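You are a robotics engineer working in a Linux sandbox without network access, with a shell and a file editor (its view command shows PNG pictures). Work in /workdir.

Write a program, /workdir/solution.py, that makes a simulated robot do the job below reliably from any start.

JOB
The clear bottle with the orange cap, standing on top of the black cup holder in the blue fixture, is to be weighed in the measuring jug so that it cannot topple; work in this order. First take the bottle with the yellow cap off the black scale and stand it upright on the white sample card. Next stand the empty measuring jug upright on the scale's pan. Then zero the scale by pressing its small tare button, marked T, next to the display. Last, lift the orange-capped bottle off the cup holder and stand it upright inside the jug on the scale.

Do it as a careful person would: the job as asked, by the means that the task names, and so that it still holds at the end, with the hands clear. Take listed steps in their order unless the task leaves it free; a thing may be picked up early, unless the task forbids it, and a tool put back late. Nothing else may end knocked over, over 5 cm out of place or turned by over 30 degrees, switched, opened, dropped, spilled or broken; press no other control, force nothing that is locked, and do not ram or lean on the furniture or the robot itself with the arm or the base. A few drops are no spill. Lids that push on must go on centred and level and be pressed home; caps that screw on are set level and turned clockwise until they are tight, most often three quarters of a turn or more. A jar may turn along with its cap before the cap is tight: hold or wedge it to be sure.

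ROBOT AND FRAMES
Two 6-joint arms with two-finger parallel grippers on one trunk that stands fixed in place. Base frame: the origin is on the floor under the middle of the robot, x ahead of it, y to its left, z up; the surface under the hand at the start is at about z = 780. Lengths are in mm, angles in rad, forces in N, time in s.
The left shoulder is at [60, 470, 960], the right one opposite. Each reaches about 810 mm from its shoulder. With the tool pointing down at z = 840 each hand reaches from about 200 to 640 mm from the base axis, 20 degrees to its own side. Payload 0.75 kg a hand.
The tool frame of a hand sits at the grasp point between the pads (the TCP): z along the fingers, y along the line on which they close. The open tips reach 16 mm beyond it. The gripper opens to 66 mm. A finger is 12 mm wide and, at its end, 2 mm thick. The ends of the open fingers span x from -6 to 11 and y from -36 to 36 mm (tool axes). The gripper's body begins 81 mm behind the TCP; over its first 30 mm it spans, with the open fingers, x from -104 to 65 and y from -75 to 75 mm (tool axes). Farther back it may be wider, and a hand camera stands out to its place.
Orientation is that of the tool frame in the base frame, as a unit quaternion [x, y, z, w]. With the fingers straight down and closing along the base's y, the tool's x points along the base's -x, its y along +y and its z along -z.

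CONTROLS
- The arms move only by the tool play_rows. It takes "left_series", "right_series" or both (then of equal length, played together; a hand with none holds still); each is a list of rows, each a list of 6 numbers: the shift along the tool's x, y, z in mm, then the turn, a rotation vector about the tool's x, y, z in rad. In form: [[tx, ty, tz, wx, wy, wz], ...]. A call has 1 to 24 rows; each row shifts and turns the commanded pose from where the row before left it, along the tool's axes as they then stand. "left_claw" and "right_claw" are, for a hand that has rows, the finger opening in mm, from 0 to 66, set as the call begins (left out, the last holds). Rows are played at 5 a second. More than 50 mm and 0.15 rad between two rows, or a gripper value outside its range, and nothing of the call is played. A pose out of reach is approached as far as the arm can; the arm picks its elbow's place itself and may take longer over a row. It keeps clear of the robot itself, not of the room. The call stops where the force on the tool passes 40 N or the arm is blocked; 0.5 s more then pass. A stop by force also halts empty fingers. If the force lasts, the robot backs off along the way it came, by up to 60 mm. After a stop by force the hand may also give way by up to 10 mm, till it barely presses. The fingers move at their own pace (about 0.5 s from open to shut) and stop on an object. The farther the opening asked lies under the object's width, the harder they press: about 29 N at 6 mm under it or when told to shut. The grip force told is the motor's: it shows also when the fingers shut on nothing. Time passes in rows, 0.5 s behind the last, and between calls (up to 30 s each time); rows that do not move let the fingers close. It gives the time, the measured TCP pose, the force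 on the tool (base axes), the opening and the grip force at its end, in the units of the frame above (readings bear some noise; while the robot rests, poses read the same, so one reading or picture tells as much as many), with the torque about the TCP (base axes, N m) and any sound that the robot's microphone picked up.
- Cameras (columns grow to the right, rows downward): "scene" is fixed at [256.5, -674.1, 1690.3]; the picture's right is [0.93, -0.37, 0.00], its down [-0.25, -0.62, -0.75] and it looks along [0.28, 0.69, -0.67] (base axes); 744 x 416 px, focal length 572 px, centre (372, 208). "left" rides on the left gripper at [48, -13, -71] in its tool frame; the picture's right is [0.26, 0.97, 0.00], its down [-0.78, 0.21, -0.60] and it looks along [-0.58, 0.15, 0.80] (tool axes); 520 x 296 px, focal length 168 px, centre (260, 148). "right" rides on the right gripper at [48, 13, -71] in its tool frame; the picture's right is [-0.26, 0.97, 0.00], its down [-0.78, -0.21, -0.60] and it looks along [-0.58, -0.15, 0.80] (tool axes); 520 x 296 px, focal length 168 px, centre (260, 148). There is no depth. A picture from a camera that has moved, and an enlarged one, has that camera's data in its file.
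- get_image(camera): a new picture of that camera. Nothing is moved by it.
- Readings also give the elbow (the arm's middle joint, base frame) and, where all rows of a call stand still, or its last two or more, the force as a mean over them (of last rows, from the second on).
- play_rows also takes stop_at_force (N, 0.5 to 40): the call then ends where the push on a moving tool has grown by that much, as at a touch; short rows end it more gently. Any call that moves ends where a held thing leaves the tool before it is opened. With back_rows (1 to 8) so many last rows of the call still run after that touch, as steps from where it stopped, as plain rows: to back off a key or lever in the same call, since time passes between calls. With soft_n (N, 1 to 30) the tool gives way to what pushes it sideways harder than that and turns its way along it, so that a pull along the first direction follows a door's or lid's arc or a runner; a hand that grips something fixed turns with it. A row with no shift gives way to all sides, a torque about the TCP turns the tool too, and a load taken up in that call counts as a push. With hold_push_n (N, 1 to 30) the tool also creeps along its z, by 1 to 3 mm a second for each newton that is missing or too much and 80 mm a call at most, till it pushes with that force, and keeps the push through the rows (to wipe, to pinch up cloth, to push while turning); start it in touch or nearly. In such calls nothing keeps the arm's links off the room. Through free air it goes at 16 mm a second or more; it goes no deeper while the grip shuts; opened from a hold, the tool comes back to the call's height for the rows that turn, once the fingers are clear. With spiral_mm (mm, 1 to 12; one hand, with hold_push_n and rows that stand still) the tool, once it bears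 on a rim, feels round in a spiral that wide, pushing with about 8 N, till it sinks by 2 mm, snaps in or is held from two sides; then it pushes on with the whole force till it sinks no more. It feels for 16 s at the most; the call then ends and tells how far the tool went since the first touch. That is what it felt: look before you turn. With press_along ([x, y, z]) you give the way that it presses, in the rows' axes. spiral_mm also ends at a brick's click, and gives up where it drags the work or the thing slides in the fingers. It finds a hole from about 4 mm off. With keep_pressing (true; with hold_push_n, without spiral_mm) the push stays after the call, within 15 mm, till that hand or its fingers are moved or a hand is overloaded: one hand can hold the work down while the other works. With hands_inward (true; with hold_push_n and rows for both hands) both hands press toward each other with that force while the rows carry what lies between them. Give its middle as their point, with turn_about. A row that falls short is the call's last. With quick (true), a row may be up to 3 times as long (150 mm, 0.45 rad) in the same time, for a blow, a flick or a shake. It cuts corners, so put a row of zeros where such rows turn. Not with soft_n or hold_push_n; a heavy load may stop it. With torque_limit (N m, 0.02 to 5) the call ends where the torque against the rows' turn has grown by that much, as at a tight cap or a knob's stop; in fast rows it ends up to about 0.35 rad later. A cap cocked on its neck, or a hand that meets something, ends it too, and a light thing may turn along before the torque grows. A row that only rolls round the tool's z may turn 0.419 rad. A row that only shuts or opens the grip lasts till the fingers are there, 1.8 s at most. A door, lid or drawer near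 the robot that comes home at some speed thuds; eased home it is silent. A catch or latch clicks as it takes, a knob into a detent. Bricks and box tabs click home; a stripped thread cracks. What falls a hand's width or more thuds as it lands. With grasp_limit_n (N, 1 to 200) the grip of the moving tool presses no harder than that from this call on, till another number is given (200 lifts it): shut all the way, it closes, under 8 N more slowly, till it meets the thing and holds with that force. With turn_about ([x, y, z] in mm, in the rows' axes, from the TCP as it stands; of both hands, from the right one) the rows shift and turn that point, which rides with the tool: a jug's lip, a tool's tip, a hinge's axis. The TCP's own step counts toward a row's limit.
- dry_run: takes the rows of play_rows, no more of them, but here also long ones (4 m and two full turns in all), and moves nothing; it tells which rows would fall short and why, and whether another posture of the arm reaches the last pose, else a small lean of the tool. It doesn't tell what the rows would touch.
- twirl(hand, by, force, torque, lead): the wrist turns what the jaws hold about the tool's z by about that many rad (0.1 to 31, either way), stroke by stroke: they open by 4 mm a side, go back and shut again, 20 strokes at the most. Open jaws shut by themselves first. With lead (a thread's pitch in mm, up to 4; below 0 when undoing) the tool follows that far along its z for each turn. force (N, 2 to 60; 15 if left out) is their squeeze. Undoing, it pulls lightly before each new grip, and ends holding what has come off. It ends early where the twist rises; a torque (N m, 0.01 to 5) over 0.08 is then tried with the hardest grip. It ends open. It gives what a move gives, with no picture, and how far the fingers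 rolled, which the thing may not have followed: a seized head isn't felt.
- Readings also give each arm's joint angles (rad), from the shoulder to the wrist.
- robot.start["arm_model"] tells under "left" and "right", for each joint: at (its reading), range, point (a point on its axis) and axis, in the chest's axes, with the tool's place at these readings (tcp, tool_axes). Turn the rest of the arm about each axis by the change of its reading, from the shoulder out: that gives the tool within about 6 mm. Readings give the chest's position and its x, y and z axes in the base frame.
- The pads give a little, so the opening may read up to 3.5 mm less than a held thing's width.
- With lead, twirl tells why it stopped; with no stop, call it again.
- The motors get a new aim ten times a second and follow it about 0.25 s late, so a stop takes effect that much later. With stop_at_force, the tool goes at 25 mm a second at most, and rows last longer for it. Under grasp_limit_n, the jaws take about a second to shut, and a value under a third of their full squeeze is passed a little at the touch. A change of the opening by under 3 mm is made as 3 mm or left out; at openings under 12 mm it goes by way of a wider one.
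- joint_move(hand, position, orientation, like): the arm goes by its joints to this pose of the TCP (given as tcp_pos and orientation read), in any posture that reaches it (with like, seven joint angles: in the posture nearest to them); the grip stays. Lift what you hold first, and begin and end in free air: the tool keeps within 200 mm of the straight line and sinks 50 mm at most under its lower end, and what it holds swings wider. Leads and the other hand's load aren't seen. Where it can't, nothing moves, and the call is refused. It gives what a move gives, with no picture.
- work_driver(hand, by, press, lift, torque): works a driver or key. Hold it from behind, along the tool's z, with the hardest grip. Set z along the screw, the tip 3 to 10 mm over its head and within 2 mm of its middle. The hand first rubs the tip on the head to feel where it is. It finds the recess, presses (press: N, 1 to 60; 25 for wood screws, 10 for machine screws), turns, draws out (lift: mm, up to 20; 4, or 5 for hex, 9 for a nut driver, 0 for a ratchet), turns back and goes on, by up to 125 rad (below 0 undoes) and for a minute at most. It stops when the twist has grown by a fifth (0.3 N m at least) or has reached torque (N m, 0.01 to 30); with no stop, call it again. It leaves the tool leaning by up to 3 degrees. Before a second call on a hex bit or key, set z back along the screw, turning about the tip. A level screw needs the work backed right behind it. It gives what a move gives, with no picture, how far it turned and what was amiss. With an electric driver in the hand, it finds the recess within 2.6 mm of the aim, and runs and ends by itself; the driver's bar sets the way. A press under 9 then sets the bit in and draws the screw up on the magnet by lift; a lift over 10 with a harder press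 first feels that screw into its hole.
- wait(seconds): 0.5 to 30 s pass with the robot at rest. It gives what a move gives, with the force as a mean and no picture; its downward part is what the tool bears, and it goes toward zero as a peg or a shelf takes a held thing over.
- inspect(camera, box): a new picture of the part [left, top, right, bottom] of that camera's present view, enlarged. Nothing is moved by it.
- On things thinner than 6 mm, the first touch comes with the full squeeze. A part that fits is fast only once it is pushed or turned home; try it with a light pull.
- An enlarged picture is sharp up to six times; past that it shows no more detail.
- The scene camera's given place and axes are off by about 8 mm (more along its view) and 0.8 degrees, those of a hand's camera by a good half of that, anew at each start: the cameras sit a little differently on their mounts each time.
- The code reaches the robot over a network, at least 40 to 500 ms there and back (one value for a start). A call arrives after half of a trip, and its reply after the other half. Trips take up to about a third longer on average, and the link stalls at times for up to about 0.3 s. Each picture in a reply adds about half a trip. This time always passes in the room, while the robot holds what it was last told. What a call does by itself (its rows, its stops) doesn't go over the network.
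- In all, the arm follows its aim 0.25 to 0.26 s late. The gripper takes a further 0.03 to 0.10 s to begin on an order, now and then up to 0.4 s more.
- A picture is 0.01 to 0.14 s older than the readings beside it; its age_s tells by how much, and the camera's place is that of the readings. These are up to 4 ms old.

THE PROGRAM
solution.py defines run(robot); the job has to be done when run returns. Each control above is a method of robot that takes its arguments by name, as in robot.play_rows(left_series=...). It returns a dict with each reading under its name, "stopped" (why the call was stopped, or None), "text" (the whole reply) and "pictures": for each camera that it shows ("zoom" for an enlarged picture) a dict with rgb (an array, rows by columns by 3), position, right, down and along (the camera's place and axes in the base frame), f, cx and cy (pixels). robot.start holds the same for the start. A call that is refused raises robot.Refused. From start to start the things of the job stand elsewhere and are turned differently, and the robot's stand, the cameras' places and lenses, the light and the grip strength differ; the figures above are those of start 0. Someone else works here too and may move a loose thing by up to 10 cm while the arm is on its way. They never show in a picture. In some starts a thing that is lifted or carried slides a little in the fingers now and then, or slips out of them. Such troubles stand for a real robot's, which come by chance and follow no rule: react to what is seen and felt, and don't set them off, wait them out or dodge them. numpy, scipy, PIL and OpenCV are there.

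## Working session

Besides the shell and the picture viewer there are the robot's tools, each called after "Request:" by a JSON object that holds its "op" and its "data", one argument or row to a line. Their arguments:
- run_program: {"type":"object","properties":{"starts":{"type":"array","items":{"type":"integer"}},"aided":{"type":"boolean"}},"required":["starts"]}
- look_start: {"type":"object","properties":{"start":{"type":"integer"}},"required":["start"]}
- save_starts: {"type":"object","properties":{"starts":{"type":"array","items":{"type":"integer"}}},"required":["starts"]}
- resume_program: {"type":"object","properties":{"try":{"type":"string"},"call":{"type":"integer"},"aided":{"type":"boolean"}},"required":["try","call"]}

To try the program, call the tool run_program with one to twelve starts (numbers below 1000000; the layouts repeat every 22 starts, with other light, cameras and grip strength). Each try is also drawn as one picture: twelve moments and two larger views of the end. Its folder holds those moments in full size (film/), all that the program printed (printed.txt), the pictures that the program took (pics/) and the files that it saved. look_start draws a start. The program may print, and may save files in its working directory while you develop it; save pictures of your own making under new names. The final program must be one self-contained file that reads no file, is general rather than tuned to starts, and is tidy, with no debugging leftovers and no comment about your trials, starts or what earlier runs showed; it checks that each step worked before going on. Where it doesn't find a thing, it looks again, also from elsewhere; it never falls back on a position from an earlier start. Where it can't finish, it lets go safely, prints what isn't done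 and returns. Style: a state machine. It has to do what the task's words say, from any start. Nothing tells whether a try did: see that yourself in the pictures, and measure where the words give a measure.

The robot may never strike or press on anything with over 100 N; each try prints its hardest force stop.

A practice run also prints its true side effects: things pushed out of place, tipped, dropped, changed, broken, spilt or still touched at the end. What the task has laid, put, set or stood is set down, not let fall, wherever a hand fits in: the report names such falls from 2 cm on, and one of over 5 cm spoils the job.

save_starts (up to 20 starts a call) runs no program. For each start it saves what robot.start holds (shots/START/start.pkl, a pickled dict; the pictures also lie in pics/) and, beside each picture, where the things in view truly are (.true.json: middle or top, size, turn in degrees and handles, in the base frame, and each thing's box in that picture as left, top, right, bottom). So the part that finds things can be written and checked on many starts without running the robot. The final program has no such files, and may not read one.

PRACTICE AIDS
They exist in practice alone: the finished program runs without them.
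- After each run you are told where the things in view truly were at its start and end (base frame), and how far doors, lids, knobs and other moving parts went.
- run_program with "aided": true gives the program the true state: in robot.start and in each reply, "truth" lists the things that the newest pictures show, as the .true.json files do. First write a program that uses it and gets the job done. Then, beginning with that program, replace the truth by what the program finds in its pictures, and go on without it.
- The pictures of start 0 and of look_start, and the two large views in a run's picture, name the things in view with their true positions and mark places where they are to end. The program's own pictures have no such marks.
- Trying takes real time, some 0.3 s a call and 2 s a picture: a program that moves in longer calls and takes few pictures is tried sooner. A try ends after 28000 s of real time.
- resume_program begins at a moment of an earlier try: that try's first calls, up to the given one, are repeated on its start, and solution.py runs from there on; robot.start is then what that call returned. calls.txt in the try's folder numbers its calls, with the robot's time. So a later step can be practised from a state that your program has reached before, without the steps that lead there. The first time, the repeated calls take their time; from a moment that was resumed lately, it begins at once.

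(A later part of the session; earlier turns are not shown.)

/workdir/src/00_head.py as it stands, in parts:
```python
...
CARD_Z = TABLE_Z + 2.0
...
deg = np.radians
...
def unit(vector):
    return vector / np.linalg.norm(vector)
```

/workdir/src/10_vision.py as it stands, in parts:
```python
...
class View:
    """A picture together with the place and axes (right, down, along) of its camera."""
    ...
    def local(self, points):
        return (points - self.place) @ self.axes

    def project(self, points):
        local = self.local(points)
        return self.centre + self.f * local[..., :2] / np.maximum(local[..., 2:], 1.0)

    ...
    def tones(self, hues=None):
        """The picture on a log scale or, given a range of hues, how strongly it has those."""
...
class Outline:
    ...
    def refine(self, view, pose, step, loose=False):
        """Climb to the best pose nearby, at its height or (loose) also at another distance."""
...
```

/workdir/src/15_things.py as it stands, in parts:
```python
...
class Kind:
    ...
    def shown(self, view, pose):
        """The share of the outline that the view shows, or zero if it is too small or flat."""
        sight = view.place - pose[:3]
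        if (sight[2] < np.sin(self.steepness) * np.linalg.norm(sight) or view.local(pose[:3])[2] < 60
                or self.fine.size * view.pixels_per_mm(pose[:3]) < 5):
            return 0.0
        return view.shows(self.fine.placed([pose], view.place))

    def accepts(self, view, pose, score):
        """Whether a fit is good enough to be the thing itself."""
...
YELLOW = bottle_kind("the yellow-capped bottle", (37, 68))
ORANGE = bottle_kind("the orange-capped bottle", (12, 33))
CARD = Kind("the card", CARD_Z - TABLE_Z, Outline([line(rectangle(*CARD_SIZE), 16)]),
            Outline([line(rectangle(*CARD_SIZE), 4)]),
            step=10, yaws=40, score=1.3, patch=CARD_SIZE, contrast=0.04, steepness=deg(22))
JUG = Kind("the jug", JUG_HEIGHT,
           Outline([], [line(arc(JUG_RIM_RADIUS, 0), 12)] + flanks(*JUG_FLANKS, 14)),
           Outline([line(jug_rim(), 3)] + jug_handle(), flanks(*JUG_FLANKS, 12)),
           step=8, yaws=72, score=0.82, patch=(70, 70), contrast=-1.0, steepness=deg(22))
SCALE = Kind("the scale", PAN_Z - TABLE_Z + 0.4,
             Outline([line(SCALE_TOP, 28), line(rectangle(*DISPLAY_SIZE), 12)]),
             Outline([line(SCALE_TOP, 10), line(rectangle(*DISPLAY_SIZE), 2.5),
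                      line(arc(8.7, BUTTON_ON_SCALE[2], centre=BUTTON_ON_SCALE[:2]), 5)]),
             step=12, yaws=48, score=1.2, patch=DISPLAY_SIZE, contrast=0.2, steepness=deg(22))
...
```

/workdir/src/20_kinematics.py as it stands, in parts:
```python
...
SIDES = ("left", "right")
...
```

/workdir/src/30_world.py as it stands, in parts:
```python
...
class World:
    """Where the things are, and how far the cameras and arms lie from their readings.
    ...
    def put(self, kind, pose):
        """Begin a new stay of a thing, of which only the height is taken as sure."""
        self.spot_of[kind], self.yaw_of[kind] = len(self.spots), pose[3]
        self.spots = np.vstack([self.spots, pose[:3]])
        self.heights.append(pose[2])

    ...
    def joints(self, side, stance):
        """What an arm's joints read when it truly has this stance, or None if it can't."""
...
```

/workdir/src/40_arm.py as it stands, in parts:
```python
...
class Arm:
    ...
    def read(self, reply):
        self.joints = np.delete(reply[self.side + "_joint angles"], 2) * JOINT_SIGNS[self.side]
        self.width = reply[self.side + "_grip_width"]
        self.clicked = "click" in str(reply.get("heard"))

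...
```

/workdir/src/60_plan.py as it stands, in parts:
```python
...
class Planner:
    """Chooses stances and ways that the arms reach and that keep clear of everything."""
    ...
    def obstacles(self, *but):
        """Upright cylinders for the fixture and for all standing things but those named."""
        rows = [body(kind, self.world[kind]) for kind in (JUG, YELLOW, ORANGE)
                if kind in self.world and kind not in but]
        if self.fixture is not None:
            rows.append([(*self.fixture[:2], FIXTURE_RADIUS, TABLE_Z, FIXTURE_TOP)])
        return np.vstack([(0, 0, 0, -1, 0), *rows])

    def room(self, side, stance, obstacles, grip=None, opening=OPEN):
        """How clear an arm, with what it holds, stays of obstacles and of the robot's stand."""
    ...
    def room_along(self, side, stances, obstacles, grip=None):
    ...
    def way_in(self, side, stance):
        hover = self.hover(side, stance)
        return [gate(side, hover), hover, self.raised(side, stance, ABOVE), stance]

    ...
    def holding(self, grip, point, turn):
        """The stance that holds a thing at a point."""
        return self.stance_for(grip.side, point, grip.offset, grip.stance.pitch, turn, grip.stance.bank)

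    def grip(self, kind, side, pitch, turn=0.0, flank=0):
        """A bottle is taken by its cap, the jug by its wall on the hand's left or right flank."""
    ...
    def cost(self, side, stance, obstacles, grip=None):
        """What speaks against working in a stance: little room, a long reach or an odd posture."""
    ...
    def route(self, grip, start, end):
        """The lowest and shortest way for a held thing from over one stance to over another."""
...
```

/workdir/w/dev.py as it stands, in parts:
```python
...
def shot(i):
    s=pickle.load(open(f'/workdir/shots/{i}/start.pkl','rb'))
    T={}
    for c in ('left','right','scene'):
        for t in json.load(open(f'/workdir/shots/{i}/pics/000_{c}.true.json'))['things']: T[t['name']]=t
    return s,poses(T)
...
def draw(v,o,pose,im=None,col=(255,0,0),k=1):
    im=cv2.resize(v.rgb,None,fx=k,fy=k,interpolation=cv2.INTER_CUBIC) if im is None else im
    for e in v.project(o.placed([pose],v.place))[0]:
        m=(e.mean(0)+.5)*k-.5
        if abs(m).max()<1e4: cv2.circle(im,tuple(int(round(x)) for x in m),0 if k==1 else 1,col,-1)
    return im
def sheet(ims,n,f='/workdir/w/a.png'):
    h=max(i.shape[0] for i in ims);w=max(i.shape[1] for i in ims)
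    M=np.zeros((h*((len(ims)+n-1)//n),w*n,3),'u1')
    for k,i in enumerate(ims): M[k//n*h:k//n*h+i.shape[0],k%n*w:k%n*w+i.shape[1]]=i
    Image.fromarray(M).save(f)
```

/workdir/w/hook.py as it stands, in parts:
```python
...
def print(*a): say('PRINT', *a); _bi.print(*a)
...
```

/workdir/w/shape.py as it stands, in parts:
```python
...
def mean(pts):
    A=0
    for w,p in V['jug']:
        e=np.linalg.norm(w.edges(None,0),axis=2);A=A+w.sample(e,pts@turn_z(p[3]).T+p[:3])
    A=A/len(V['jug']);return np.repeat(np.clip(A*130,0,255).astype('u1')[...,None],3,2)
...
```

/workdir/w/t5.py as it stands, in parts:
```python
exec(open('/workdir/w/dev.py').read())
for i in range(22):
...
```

```bash
cd /workdir; cat > w/t6.py <<'E'
exec(open('/workdir/w/dev.py').read())
import sys
for i in map(int,sys.argv[1:]):
    s,T=shot(i);W=World();P=Planner(W)
    for n,k in dict(yellow=YELLOW,orange=ORANGE,card=CARD,jug=JUG,scale=SCALE).items(): W.put(k,T[n])
    P.fixture=T['orange']; pt=np.r_[T['card'][:2],CARD_Z+YELLOW.height]; ob=P.obstacles(YELLOW)
    print(i,T['yellow'][:2],T['card'][:2],T['jug'],T['orange'][:2])
    for side in SIDES:
      for p in (30,45,60,70,78,84,90):
        g=P.grip(YELLOW,side,deg(p)); e=P.holding(g,pt,0.)
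        q0,q1=W.joints(side,g.stance),W.joints(side,e)
        if q0 is None or q1 is None: continue
        print(' ',side,p,'q3',q0[2].round(2),q1[2].round(2),'q5',q0[4].round(2),q1[4].round(2),'room',round(P.room(side,g.stance,ob)),round(P.room(side,e,ob,g)),'cost',round(P.cost(side,g.stance,ob),0),round(P.cost(side,e,ob,g),0),'in',round(P.room_along(side,P.way_in(side,g.stance),ob),0),'route',bool(P.route(g,g.stance,e)))
E
python3 w/t6.py 19 10
```

```text
19 [ 398. -244.] [554.  42.] [368.1  20.7 925.2   2.4] [ 761. -350.]
  left 78 q3 0.56 1.62 q5 0.14 -0.4 room 51 30 cost 128.0 94.0 in 49.0 route True
  left 84 q3 0.65 1.65 q5 -0.05 -0.57 room 35 20 cost 140.0 137.0 in 35.0 route True
  left 90 q3 0.69 1.66 q5 -0.21 -0.72 room 19 9 cost 202.0 188.0 in 19.0 route True
  right 45 q3 2.25 0.66 q5 0.3 0.81 room 114 44 cost 31.0 89.0 in 114.0 route True
  right 60 q3 2.44 1.08 q5 -0.12 0.28 room 116 31 cost 42.0 82.0 in 104.0 route True
  right 70 q3 2.54 1.22 q5 -0.44 -0.02 room 111 32 cost 49.0 82.0 in 66.0 route True
  right 78 q3 2.6 1.3 q5 -0.71 -0.25 room 105 31 cost 54.0 92.0 in 51.0 route True
  right 84 q3 2.63 1.33 q5 -0.92 -0.41 room 101 19 cost 59.0 144.0 in 46.0 route True
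  right 90 q3 2.65 1.34 q5 -1.14 -0.56 room 100 8 cost 63.0 190.0 in 45.0 route True
10 [ 398. -271.] [608.  44.] [391.8 -69.9 925.2   0.4] [ 737. -285.]
  right 60 q3 2.48 0.69 q5 -0.12 0.46 room 85 27 cost 42.0 146.0 in 85.0 route True
  right 70 q3 2.58 0.92 q5 -0.44 0.12 room 84 21 cost 49.0 144.0 in 66.0 route True
  right 78 q3 2.65 1.01 q5 -0.72 -0.11 room 84 23 cost 69.0 131.0 in 36.0 route True
  right 84 q3 2.68 1.06 q5 -0.93 -0.28 room 84 19 cost 91.0 146.0 in 32.0 route True
  right 90 q3 2.7 1.07 q5 -1.15 -0.43 room 84 3 cost 102.0 inf in 30.0 route True
```

```bash
cd /workdir; grep -B16 -A22 "holds the right" runs/018_start130/log.txt | grep -v "^    new\|at S" | cut -c1-150; awk '/== tare/,/== approach O/' runs/018_start130/log.txt | grep -v "^    new\|at S" | cut -c1-150
```

```text
   jump r [485.0, -404.0, 1236.0] p90 t0 miss [-1.2  2.4 -2.8]
   glide r [709.0, -370.0, 1236.0] p90 t0 miss [ 1.3 -0.4 -4.7] w 65.9 c 175 q3 1.18 F 20
  look right c 178 seen SCJYO Os+1.78/1.0 Oz+1.08/1.0 Oh-0.74/1.0
    err [ 0.2  1.1 -0.2] [-0.4  0.1  0.   1.2 -0.7 -2.8  0.1 -0.  -0. ] mount [ 5.5 -1.  -1.7] 1.97
== pick_up O t=297 call=178 cpu=46 
   glide r [763.0, -361.0, 1236.0] p90 t0 miss [ 0.5  0.1 -1.1] w 65.9 c 187 q3 0.77 F 12
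  look None c 189 seen O Os+1.72/1.0 Oz+1.09/1.0
   glide r [772.0, -360.0, 1214.0] p90 t0 miss [ 0.1 -1.   2.8] w 65.9 c 190 q3 0.78 F 8
   glide r [777.0, -359.0, 1202.0] p90 t0 miss [-3.2  0.8 14.3] w 65.9 c 191 q3 0.79 F 11
   glide r [777.0, -359.0, 1202.0] p90 t0 miss [-2.9  0.7 13.4] w 65.9 c 192 q3 0.8 F 20
   glide r [777.0, -359.0, 1202.0] p90 t0 miss [-3.   1.4 12.3] w 65.9 c 193 q3 0.8 F 12
   glide r [777.0, -359.0, 1202.0] p90 t0 miss [-3.2  0.2 11.3] w 65.9 c 194 q3 0.8 F 29
PRINT Setback in pick up: something holds the right hand back
== recover O t=320 call=194 cpu=46 
   glide r [763.0, -361.0, 1236.0] p90 t0 miss [  4.1   1.  -18.2] w 65.9 c 195 q3 0.77 F 9
   glide r [485.0, -404.0, 1236.0] p90 t0 miss [-3.4 -0.5  5.3] w 65.9 c 204 q3 2.07 F 20
   jump r [278.0, -571.0, 1120.0] p0 t0 miss [-1.4  1.2  0.5]
   jump l [278.0, 571.0, 1120.0] p0 t0 miss [-2.5  0.5  4.8]
  look None c 208 seen SCJYO Os+1.82/1.0 Oz+1.09/1.0
== approach O t=339 call=208 cpu=47 
   jump r [485.0, -404.0, 1236.0] p90 t0 miss [-0.6 -2.3  0.8]
   glide r [709.0, -370.0, 1236.0] p90 t0 miss [ 0.7 -0.  -2.1] w 65.9 c 215 q3 1.18 F 19
  look right c 218 seen SCJYO Os+1.79/1.0 Oz+1.09/1.0 Oh+0.81/1.0
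    err [-0.3  0.9  0.3] [-0.4  0.3  0.   1.2 -1.  -3.  -0.  -0.  -0. ] mount [ 5.5 -1.  -1.7] 1.97
== pick_up O t=350 call=218 cpu=48 
   glide r [764.0, -351.0, 1236.0] p90 t0 miss [ 0.2  1.6 -4.5] w 65.9 c 227 q3 0.74 F 24
   glide r [764.0, -351.0, 1236.0] p90 t0 miss [0.4 0.3 1.9] w 65.9 c 228 q3 0.73 F 7
  look None c 229 seen O 
   glide r [773.0, -350.0, 1214.0] p90 t0 miss [ 1.  -1.   3.1] w 65.9 c 230 q3 0.75 F 13
== tare - t=225 call=137 cpu=40 
   glide l [188.0, 60.0, 1120.0] p42 t-15 miss [-1.5  0.4  9.4] w 65.9 c 141 q3 1.75 F 18
   jump l [278.0, 571.0, 1120.0] p0 t0 miss [-2.1  0.3  2.5]
   jump r [211.0, -233.0, 1120.0] p24 t-75 miss [0.6 2.  2.2]
   glide r [211.0, -233.0, 886.0] p24 t-75 miss [-0.5  0.8  0. ] w 65.9 c 145 q3 2.34 F 13
  look right c 148 seen SCJYO Os+1.80/1.0 Oz+1.10/1.0 Sh-1.01/0.5 Jh-0.40/0.0
    err [0.3 0.9 0.1] [-0.3  0.   0.   1.3 -0.7 -2.7  0.1 -0.  -0. ] mount [ 5.5 -1.  -1.7] 1.97
   claw 0.0 0.0 miss [-1.4  0.8 -1.4]
   glide r [211.0, -233.0, 844.0] p24 t-75 miss [-0.8  1.1 -0.1] w 0.0 c 150 q3 2.38 F 7
   glide r [211.0, -233.0, 828.0] p24 t-75 miss [0.8 0.4 0.4] w 0.0 c 151 q3 2.39 F 7
  SOUND 266.9 heard click
   touch r [211.0, -233.0, 816.0] p24 t-75 miss [0.1 5.6 3.5] w 0.0 c 157 F 11
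   relax [211.0, -227.0, 819.0] p24 t-75 miss [-0.4  0.7  0.1]
   glide r [211.0, -233.0, 886.0] p24 t-75 miss [1.2 0.2 0.7] w 0.0 c 159 q3 2.33 F 11
   glide r [211.0, -233.0, 1120.0] p24 t-75 miss [-1.8 -0.2  1.2] w 0.0 c 161 q3 1.73 F 13
   jump r [175.0, -248.0, 1120.0] p0 t0 miss [-0.1  0.9  1.6]
   claw 66.0 65.9 miss [-0.6  0.8  2.1]
  look right c 166 seen SCJYO Os+1.80/1.0 Oz+1.09/1.0 Sh+1.77/1.0 Ch-1.42/1.0 Jh+1.16/0.8 Yh+1.04/1.0
    err [ 0.2  1.1 -0.2] [-0.4  0.1  0.   1.2 -0.7 -2.8  0.1 -0.  -0. ] mount [ 5.5 -1.  -1.7] 1.97
  zero? True
== approach O t=283 call=168 cpu=45 
```

```bash
cd /workdir; cat w/dev.py; grep -h -A1 "jump r.*p90" runs/01[78]_*/log.txt | head -0; for d in runs/017_start10[0-3] runs/018_start130 runs/018_start125; do awk '/== approach O/{f=1} f&&/look right/{print FILENAME, $4, $NF; exit}' $d/log.txt; done; ls runs/018_start130 | grep right | tr '\n' ' '
```

```text
import glob,pickle,json,sys,time
for f in sorted(glob.glob('/workdir/src/*.py')): exec(compile(open(f).read(),f,'exec'))
from PIL import Image
np.set_printoptions(precision=1,suppress=True,linewidth=200)
def raw(p): return View(p,np.array(p['position']),np.c_[p['right'],p['down'],p['along']])
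def shot(i):
    s=pickle.load(open(f'/workdir/shots/{i}/start.pkl','rb'))
    T={}
    for c in ('left','right','scene'):
        for t in json.load(open(f'/workdir/shots/{i}/pics/000_{c}.true.json'))['things']: T[t['name']]=t
    return s,poses(T)
def poses(T):
    J=T['measuring jug'];a=deg(J['yaw']);P=T['bench scale pan'];b=deg(P['yaw']+90);C=T['test card']
    return dict(jug=np.r_[(np.array(J['centre'])-14.5*level(a))[:2],J['foot_top_z'][0]+JUG_HEIGHT,a],scale=np.r_[np.array(P['top'])-104*level(b),b],card=np.r_[C['top'],deg(C['yaw'])],
      yellow=np.r_[T['spare bottle with the yellow cap']['centre'][:2],T['spare bottle with the yellow cap']['foot_top_z'][0]+CAP_ABOVE_FOOT,0],orange=np.r_[T['plastic bottle']['centre'][:2],T['plastic bottle']['foot_top_z'][0]+CAP_ABOVE_FOOT,0])
def draw(v,o,pose,im=None,col=(255,0,0),k=1):
    im=cv2.resize(v.rgb,None,fx=k,fy=k,interpolation=cv2.INTER_CUBIC) if im is None else im
    for e in v.project(o.placed([pose],v.place))[0]:
        m=(e.mean(0)+.5)*k-.5
        if abs(m).max()<1e4: cv2.circle(im,tuple(int(round(x)) for x in m),0 if k==1 else 1,col,-1)
    return im
def sheet(ims,n,f='/workdir/w/a.png'):
    h=max(i.shape[0] for i in ims);w=max(i.shape[1] for i in ims)
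    M=np.zeros((h*((len(ims)+n-1)//n),w*n,3),'u1')
    for k,i in enumerate(ims): M[k//n*h:k//n*h+i.shape[0],k%n*w:k%n*w+i.shape[1]]=i
    Image.fromarray(M).save(f)
runs/017_start100/log.txt 163 Oh-0.74/1.0
runs/017_start101/log.txt 178 Oh-0.59/1.0
runs/017_start102/log.txt 164 Oh-0.96/1.0
runs/017_start103/log.txt 166 Oh-0.67/1.0
runs/018_start130/log.txt 178 Oh-0.74/1.0
runs/018_start125/log.txt 171 Oh-0.69/1.0
v026_right.pkl v031_right.pkl v036_right.pkl v041_right.pkl v148_right.pkl v166_right.pkl v167_right.pkl v168_right_z.pkl v178_right.pkl v218_right.pkl v278_right.pkl 
```

```bash
cd /workdir; cat >> w/dev.py <<'E'
def load(f):
    d=pickle.load(open(f if f.startswith('/') else '/workdir/runs/'+f,'rb'))
    v=View(dict(rgb=cv2.imdecode(d['jpg'],1),f=d['f'],cx=d['centre'][0]+.5,cy=d['centre'][1]+.5),d['place'],d['axes'])
    v.free=cv2.imdecode(d['free'],0).astype(np.float32); v.d=d
    return v
def crop(im,c,h,w,k=1):
    im=np.pad(im,((h*k,h*k),(w*k,w*k),(0,0)));x,y=(np.clip(c,0,520)*k).astype(int)
    return im[y+h*k//2:y+h*k*3//2,x+w*k//2:x+w*k*3//2]
E
cat > w/t7.py <<'E'
exec(open('/workdir/w/dev.py').read())
ims=[]
for f in ('017_start100/v163','017_start101/v178','017_start102/v164','017_start103/v166','018_start130/v178','018_start125/v171'):
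    v=load(f+'_right.pkl');p=v.d['things']['O']
    q,s=ORANGE.fine.refine(v,p,4,loose=True);print(f,(q-p).round(1),round(s,2),v.local(p[:3]),v.place[2])
    c=v.project(p[:3])
    t=np.clip(v.tones(ORANGE.fine.hues)*60,0,255).astype('u1').repeat(3,2)
    ims+=[crop(draw(v,ORANGE.fine,q,k=3),c,90,100,3),crop(cv2.resize(t,None,fx=3,fy=3),c,90,100,3)]
sheet(ims,4)
E
python3 w/t7.py
```

```text
017_start100/v163 [11.7  0.2  3.8  0. ] 0.74 [ -8.3 -69.2 124.1] 1184.6051023517398
017_start101/v178 [22.5  5.2  7.6  0. ] 0.59 [ -9.2 -69.5 117.2] 1188.4776748753006
017_start102/v164 [122.6  11.5 -10.3   0. ] 0.94 [-17.8 -71.2 101.8] 1200.8254981927964
017_start103/v166 [20.8  4.3  7.3  0. ] 0.67 [ -6.1 -71.  120.3] 1187.9375849544565
018_start130/v178 [19.2 14.8  4.   0. ] 0.74 [ -9.6 -71.3 121.8] 1188.6821017697225
018_start125/v171 [19.7  3.7  7.7  0. ] 0.69 [ -5.7 -68.4 113.1] 1189.217514850679
```

View /workdir/w/a.png

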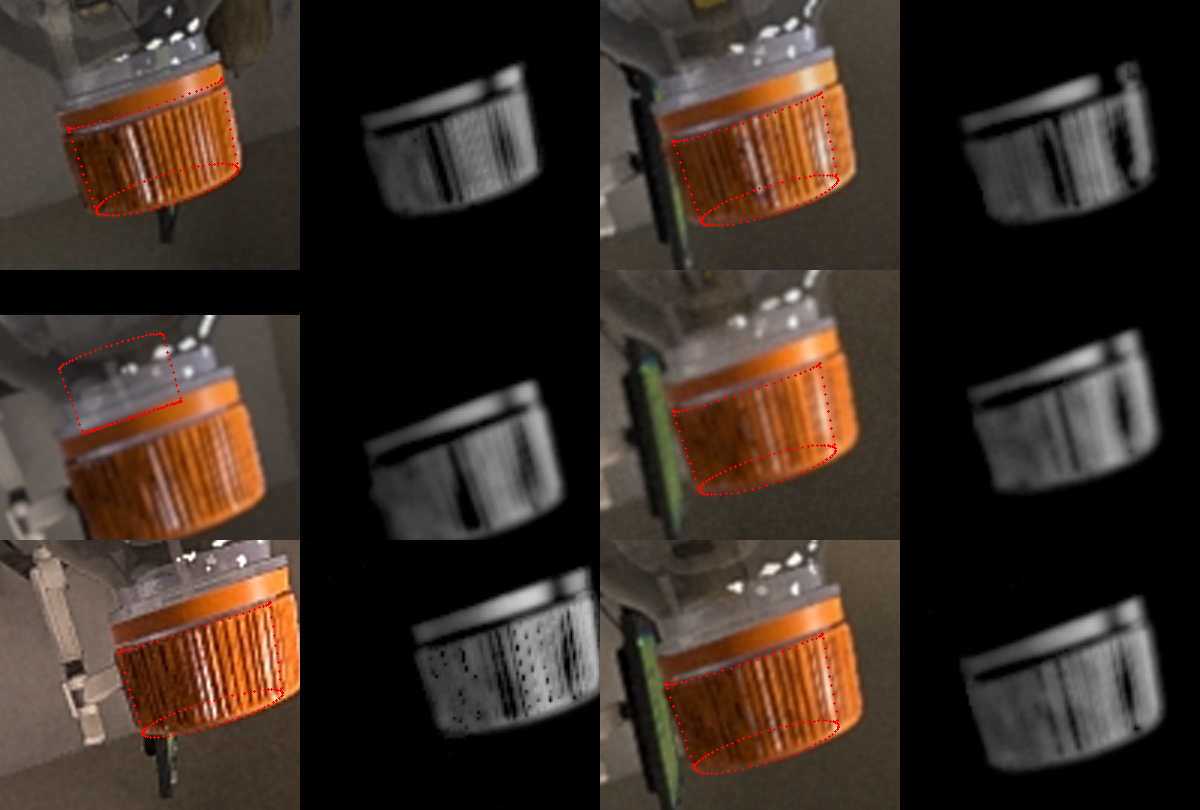

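```bash
cd /workdir; cat > w/t7.py <<'E'
exec(open('/workdir/w/dev.py').read())
old=View.tones
K=[0]
def tones(self,hues=None):
    t=old(self,hues)
    if hues is None or not K[0]: return t
    return cv2.morphologyEx(t,cv2.MORPH_CLOSE,cv2.getStructuringElement(cv2.MORPH_ELLIPSE,(K[0],K[0])))[...,None]
View.tones=tones
res={}
for f in sorted(glob.glob('/workdir/runs/01[78]_*/v*.pkl')):
    if 'scene.pkl' in f and hash(f)%5: continue
    v=load(f)
    for n,kind in (('O',ORANGE),('Y',YELLOW)):
        if n not in v.d['things']: continue
        p=v.d['things'][n];d=np.linalg.norm(p[:3]-v.place)
        if kind.shown(v,p)<0.8: continue
        cls=n+(' scenez' if 'scene_z' in f else ' scene' if 'scene' in f else ' near' if d<200 else ' mid' if d<400 else ' far')
        for k in (0,7,11,15):
            K[0]=k;v._edges={}
            q,s=kind.fine.refine(v,p,4 if 'scene' not in f else 2,loose=True)
            al=unit(p[:3]-v.place);o=(q-p)[:3]
            res.setdefault(cls,{}).setdefault(k,[]).append((s,o@al/d*100,np.linalg.norm(o-al*(o@al)),kind.accepts(v,q,s)))
for c in sorted(res):
    for k,r in res[c].items():
        r=np.array(r);a=r[r[:,3]>0] if r[:,3].any() else r
        print(c,k,len(r),'acc %.2f'%r[:,3].mean(),'score',np.percentile(r[:,0],[10,50]).round(2).tolist(),'along%',np.percentile(a[:,1],[5,50,95]).round(1).tolist(),'across',np.percentile(a[:,2],[50,95]).round(1).tolist())
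E
timeout 570 python3 w/t7.py
```

```text
O far 0 60 acc 0.17 score [0.35, 0.76] along% [-2.3, 6.9, 17.1] across [8.0, 23.9]
O far 7 60 acc 0.15 score [0.34, 0.76] along% [-2.5, 6.9, 15.8] across [9.1, 24.3]
O far 11 60 acc 0.15 score [0.33, 0.76] along% [-2.5, 9.1, 17.2] across [9.1, 24.2]
O far 15 60 acc 0.15 score [0.33, 0.76] along% [-1.3, 6.9, 17.2] across [9.1, 24.3]
O mid 0 2 acc 0.00 score [0.65, 0.66] along% [-2.8, -1.8, -0.8] across [3.1, 4.6]
O mid 7 2 acc 0.00 score [0.74, 0.76] along% [-1.7, -0.7, 0.2] across [3.2, 4.9]
O mid 11 2 acc 0.00 score [0.75, 0.77] along% [-1.7, -0.7, 0.2] across [3.3, 4.9]
O mid 15 2 acc 0.00 score [0.75, 0.77] along% [-2.1, -0.8, 0.5] across [3.3, 4.9]
O near 0 47 acc 0.23 score [0.67, 0.76] along% [2.2, 13.9, 20.3] across [4.9, 11.8]
O near 7 47 acc 0.32 score [0.65, 0.78] along% [-3.9, -1.2, 0.3] across [3.7, 8.4]
O near 11 47 acc 0.51 score [0.61, 0.81] along% [-2.6, -1.1, 1.5] across [4.1, 9.3]
O near 15 47 acc 0.47 score [0.63, 0.8] along% [-2.7, -0.9, 1.6] across [4.0, 9.4]
O scene 0 84 acc 0.98 score [1.38, 1.54] along% [1.6, 4.6, 8.9] across [1.5, 2.2]
O scene 7 84 acc 0.98 score [1.38, 1.54] along% [1.9, 4.6, 8.7] across [1.5, 2.2]
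O scene 11 84 acc 0.98 score [1.38, 1.54] along% [1.8, 4.6, 8.9] across [1.5, 2.2]
O scene 15 84 acc 0.98 score [1.37, 1.55] along% [1.9, 4.6, 8.7] across [1.5, 2.3]
O scenez 0 164 acc 0.99 score [1.06, 1.2] along% [-0.6, 5.8, 8.9] across [0.2, 4.6]
O scenez 7 164 acc 0.99 score [1.06, 1.22] along% [-3.4, -0.9, 6.9] across [1.6, 4.6]
O scenez 11 164 acc 0.99 score [1.07, 1.22] along% [-3.6, -1.2, 0.5] across [1.7, 4.6]
O scenez 15 164 acc 0.99 score [1.07, 1.22] along% [-3.6, -1.2, 0.5] across [1.7, 4.6]
Y far 0 146 acc 0.73 score [0.0, 1.14] along% [-1.2, 6.6, 14.4] across [3.1, 26.1]
Y far 7 146 acc 0.73 score [0.0, 1.14] along% [-1.2, 6.5, 13.8] across [3.2, 26.1]
Y far 11 146 acc 0.75 score [0.0, 1.14] along% [-1.2, 6.6, 14.8] across [3.2, 26.9]
Y far 15 146 acc 0.75 score [0.0, 1.14] along% [-1.2, 7.2, 16.4] across [3.2, 26.8]
Y mid 0 79 acc 1.00 score [1.35, 1.62] along% [1.1, 3.7, 11.0] across [3.1, 17.0]
Y mid 7 79 acc 1.00 score [1.34, 1.57] along% [0.7, 3.8, 10.7] across [3.2, 16.9]
Y mid 11 79 acc 1.00 score [1.34, 1.56] along% [0.7, 3.7, 10.7] across [3.1, 16.9]
Y mid 15 79 acc 1.00 score [1.35, 1.56] along% [1.0, 3.7, 10.7] across [3.1, 16.8]
Y near 0 45 acc 1.00 score [1.18, 1.54] along% [-2.5, 0.7, 9.6] across [1.9, 5.1]
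Y near 7 45 acc 1.00 score [1.11, 1.48] along% [-3.4, 0.4, 7.8] across [1.8, 4.8]
Y near 11 45 acc 1.00 score [1.1, 1.47] along% [-3.5, 0.4, 7.8] across [1.9, 4.8]
Y near 15 45 acc 1.00 score [1.09, 1.44] along% [-3.3, 0.4, 6.8] across [1.9, 4.8]
Y scene 0 83 acc 0.98 score [1.27, 1.61] along% [3.3, 5.2, 7.7] across [0.6, 3.5]
Y scene 7 83 acc 0.98 score [1.24, 1.57] along% [2.7, 4.9, 7.7] across [0.5, 3.3]
Y scene 11 83 acc 0.98 score [1.23, 1.57] along% [2.7, 4.9, 7.7] across [0.5, 3.3]
Y scene 15 83 acc 0.98 score [1.23, 1.57] along% [2.7, 4.9, 7.7] across [0.5, 3.3]
Y scenez 0 46 acc 0.87 score [0.82, 1.34] along% [-1.9, -0.4, 1.6] across [1.3, 5.0]
Y scenez 7 46 acc 0.89 score [0.81, 1.26] along% [-2.8, -0.4, 2.6] across [1.5, 5.0]
Y scenez 11 46 acc 0.89 score [0.8, 1.25] along% [-1.9, -0.3, 3.2] across [1.8, 5.0]
Y scenez 15 46 acc 0.89 score [0.8, 1.25] along% [-1.9, -0.3, 3.0] across [1.8, 5.0]
```

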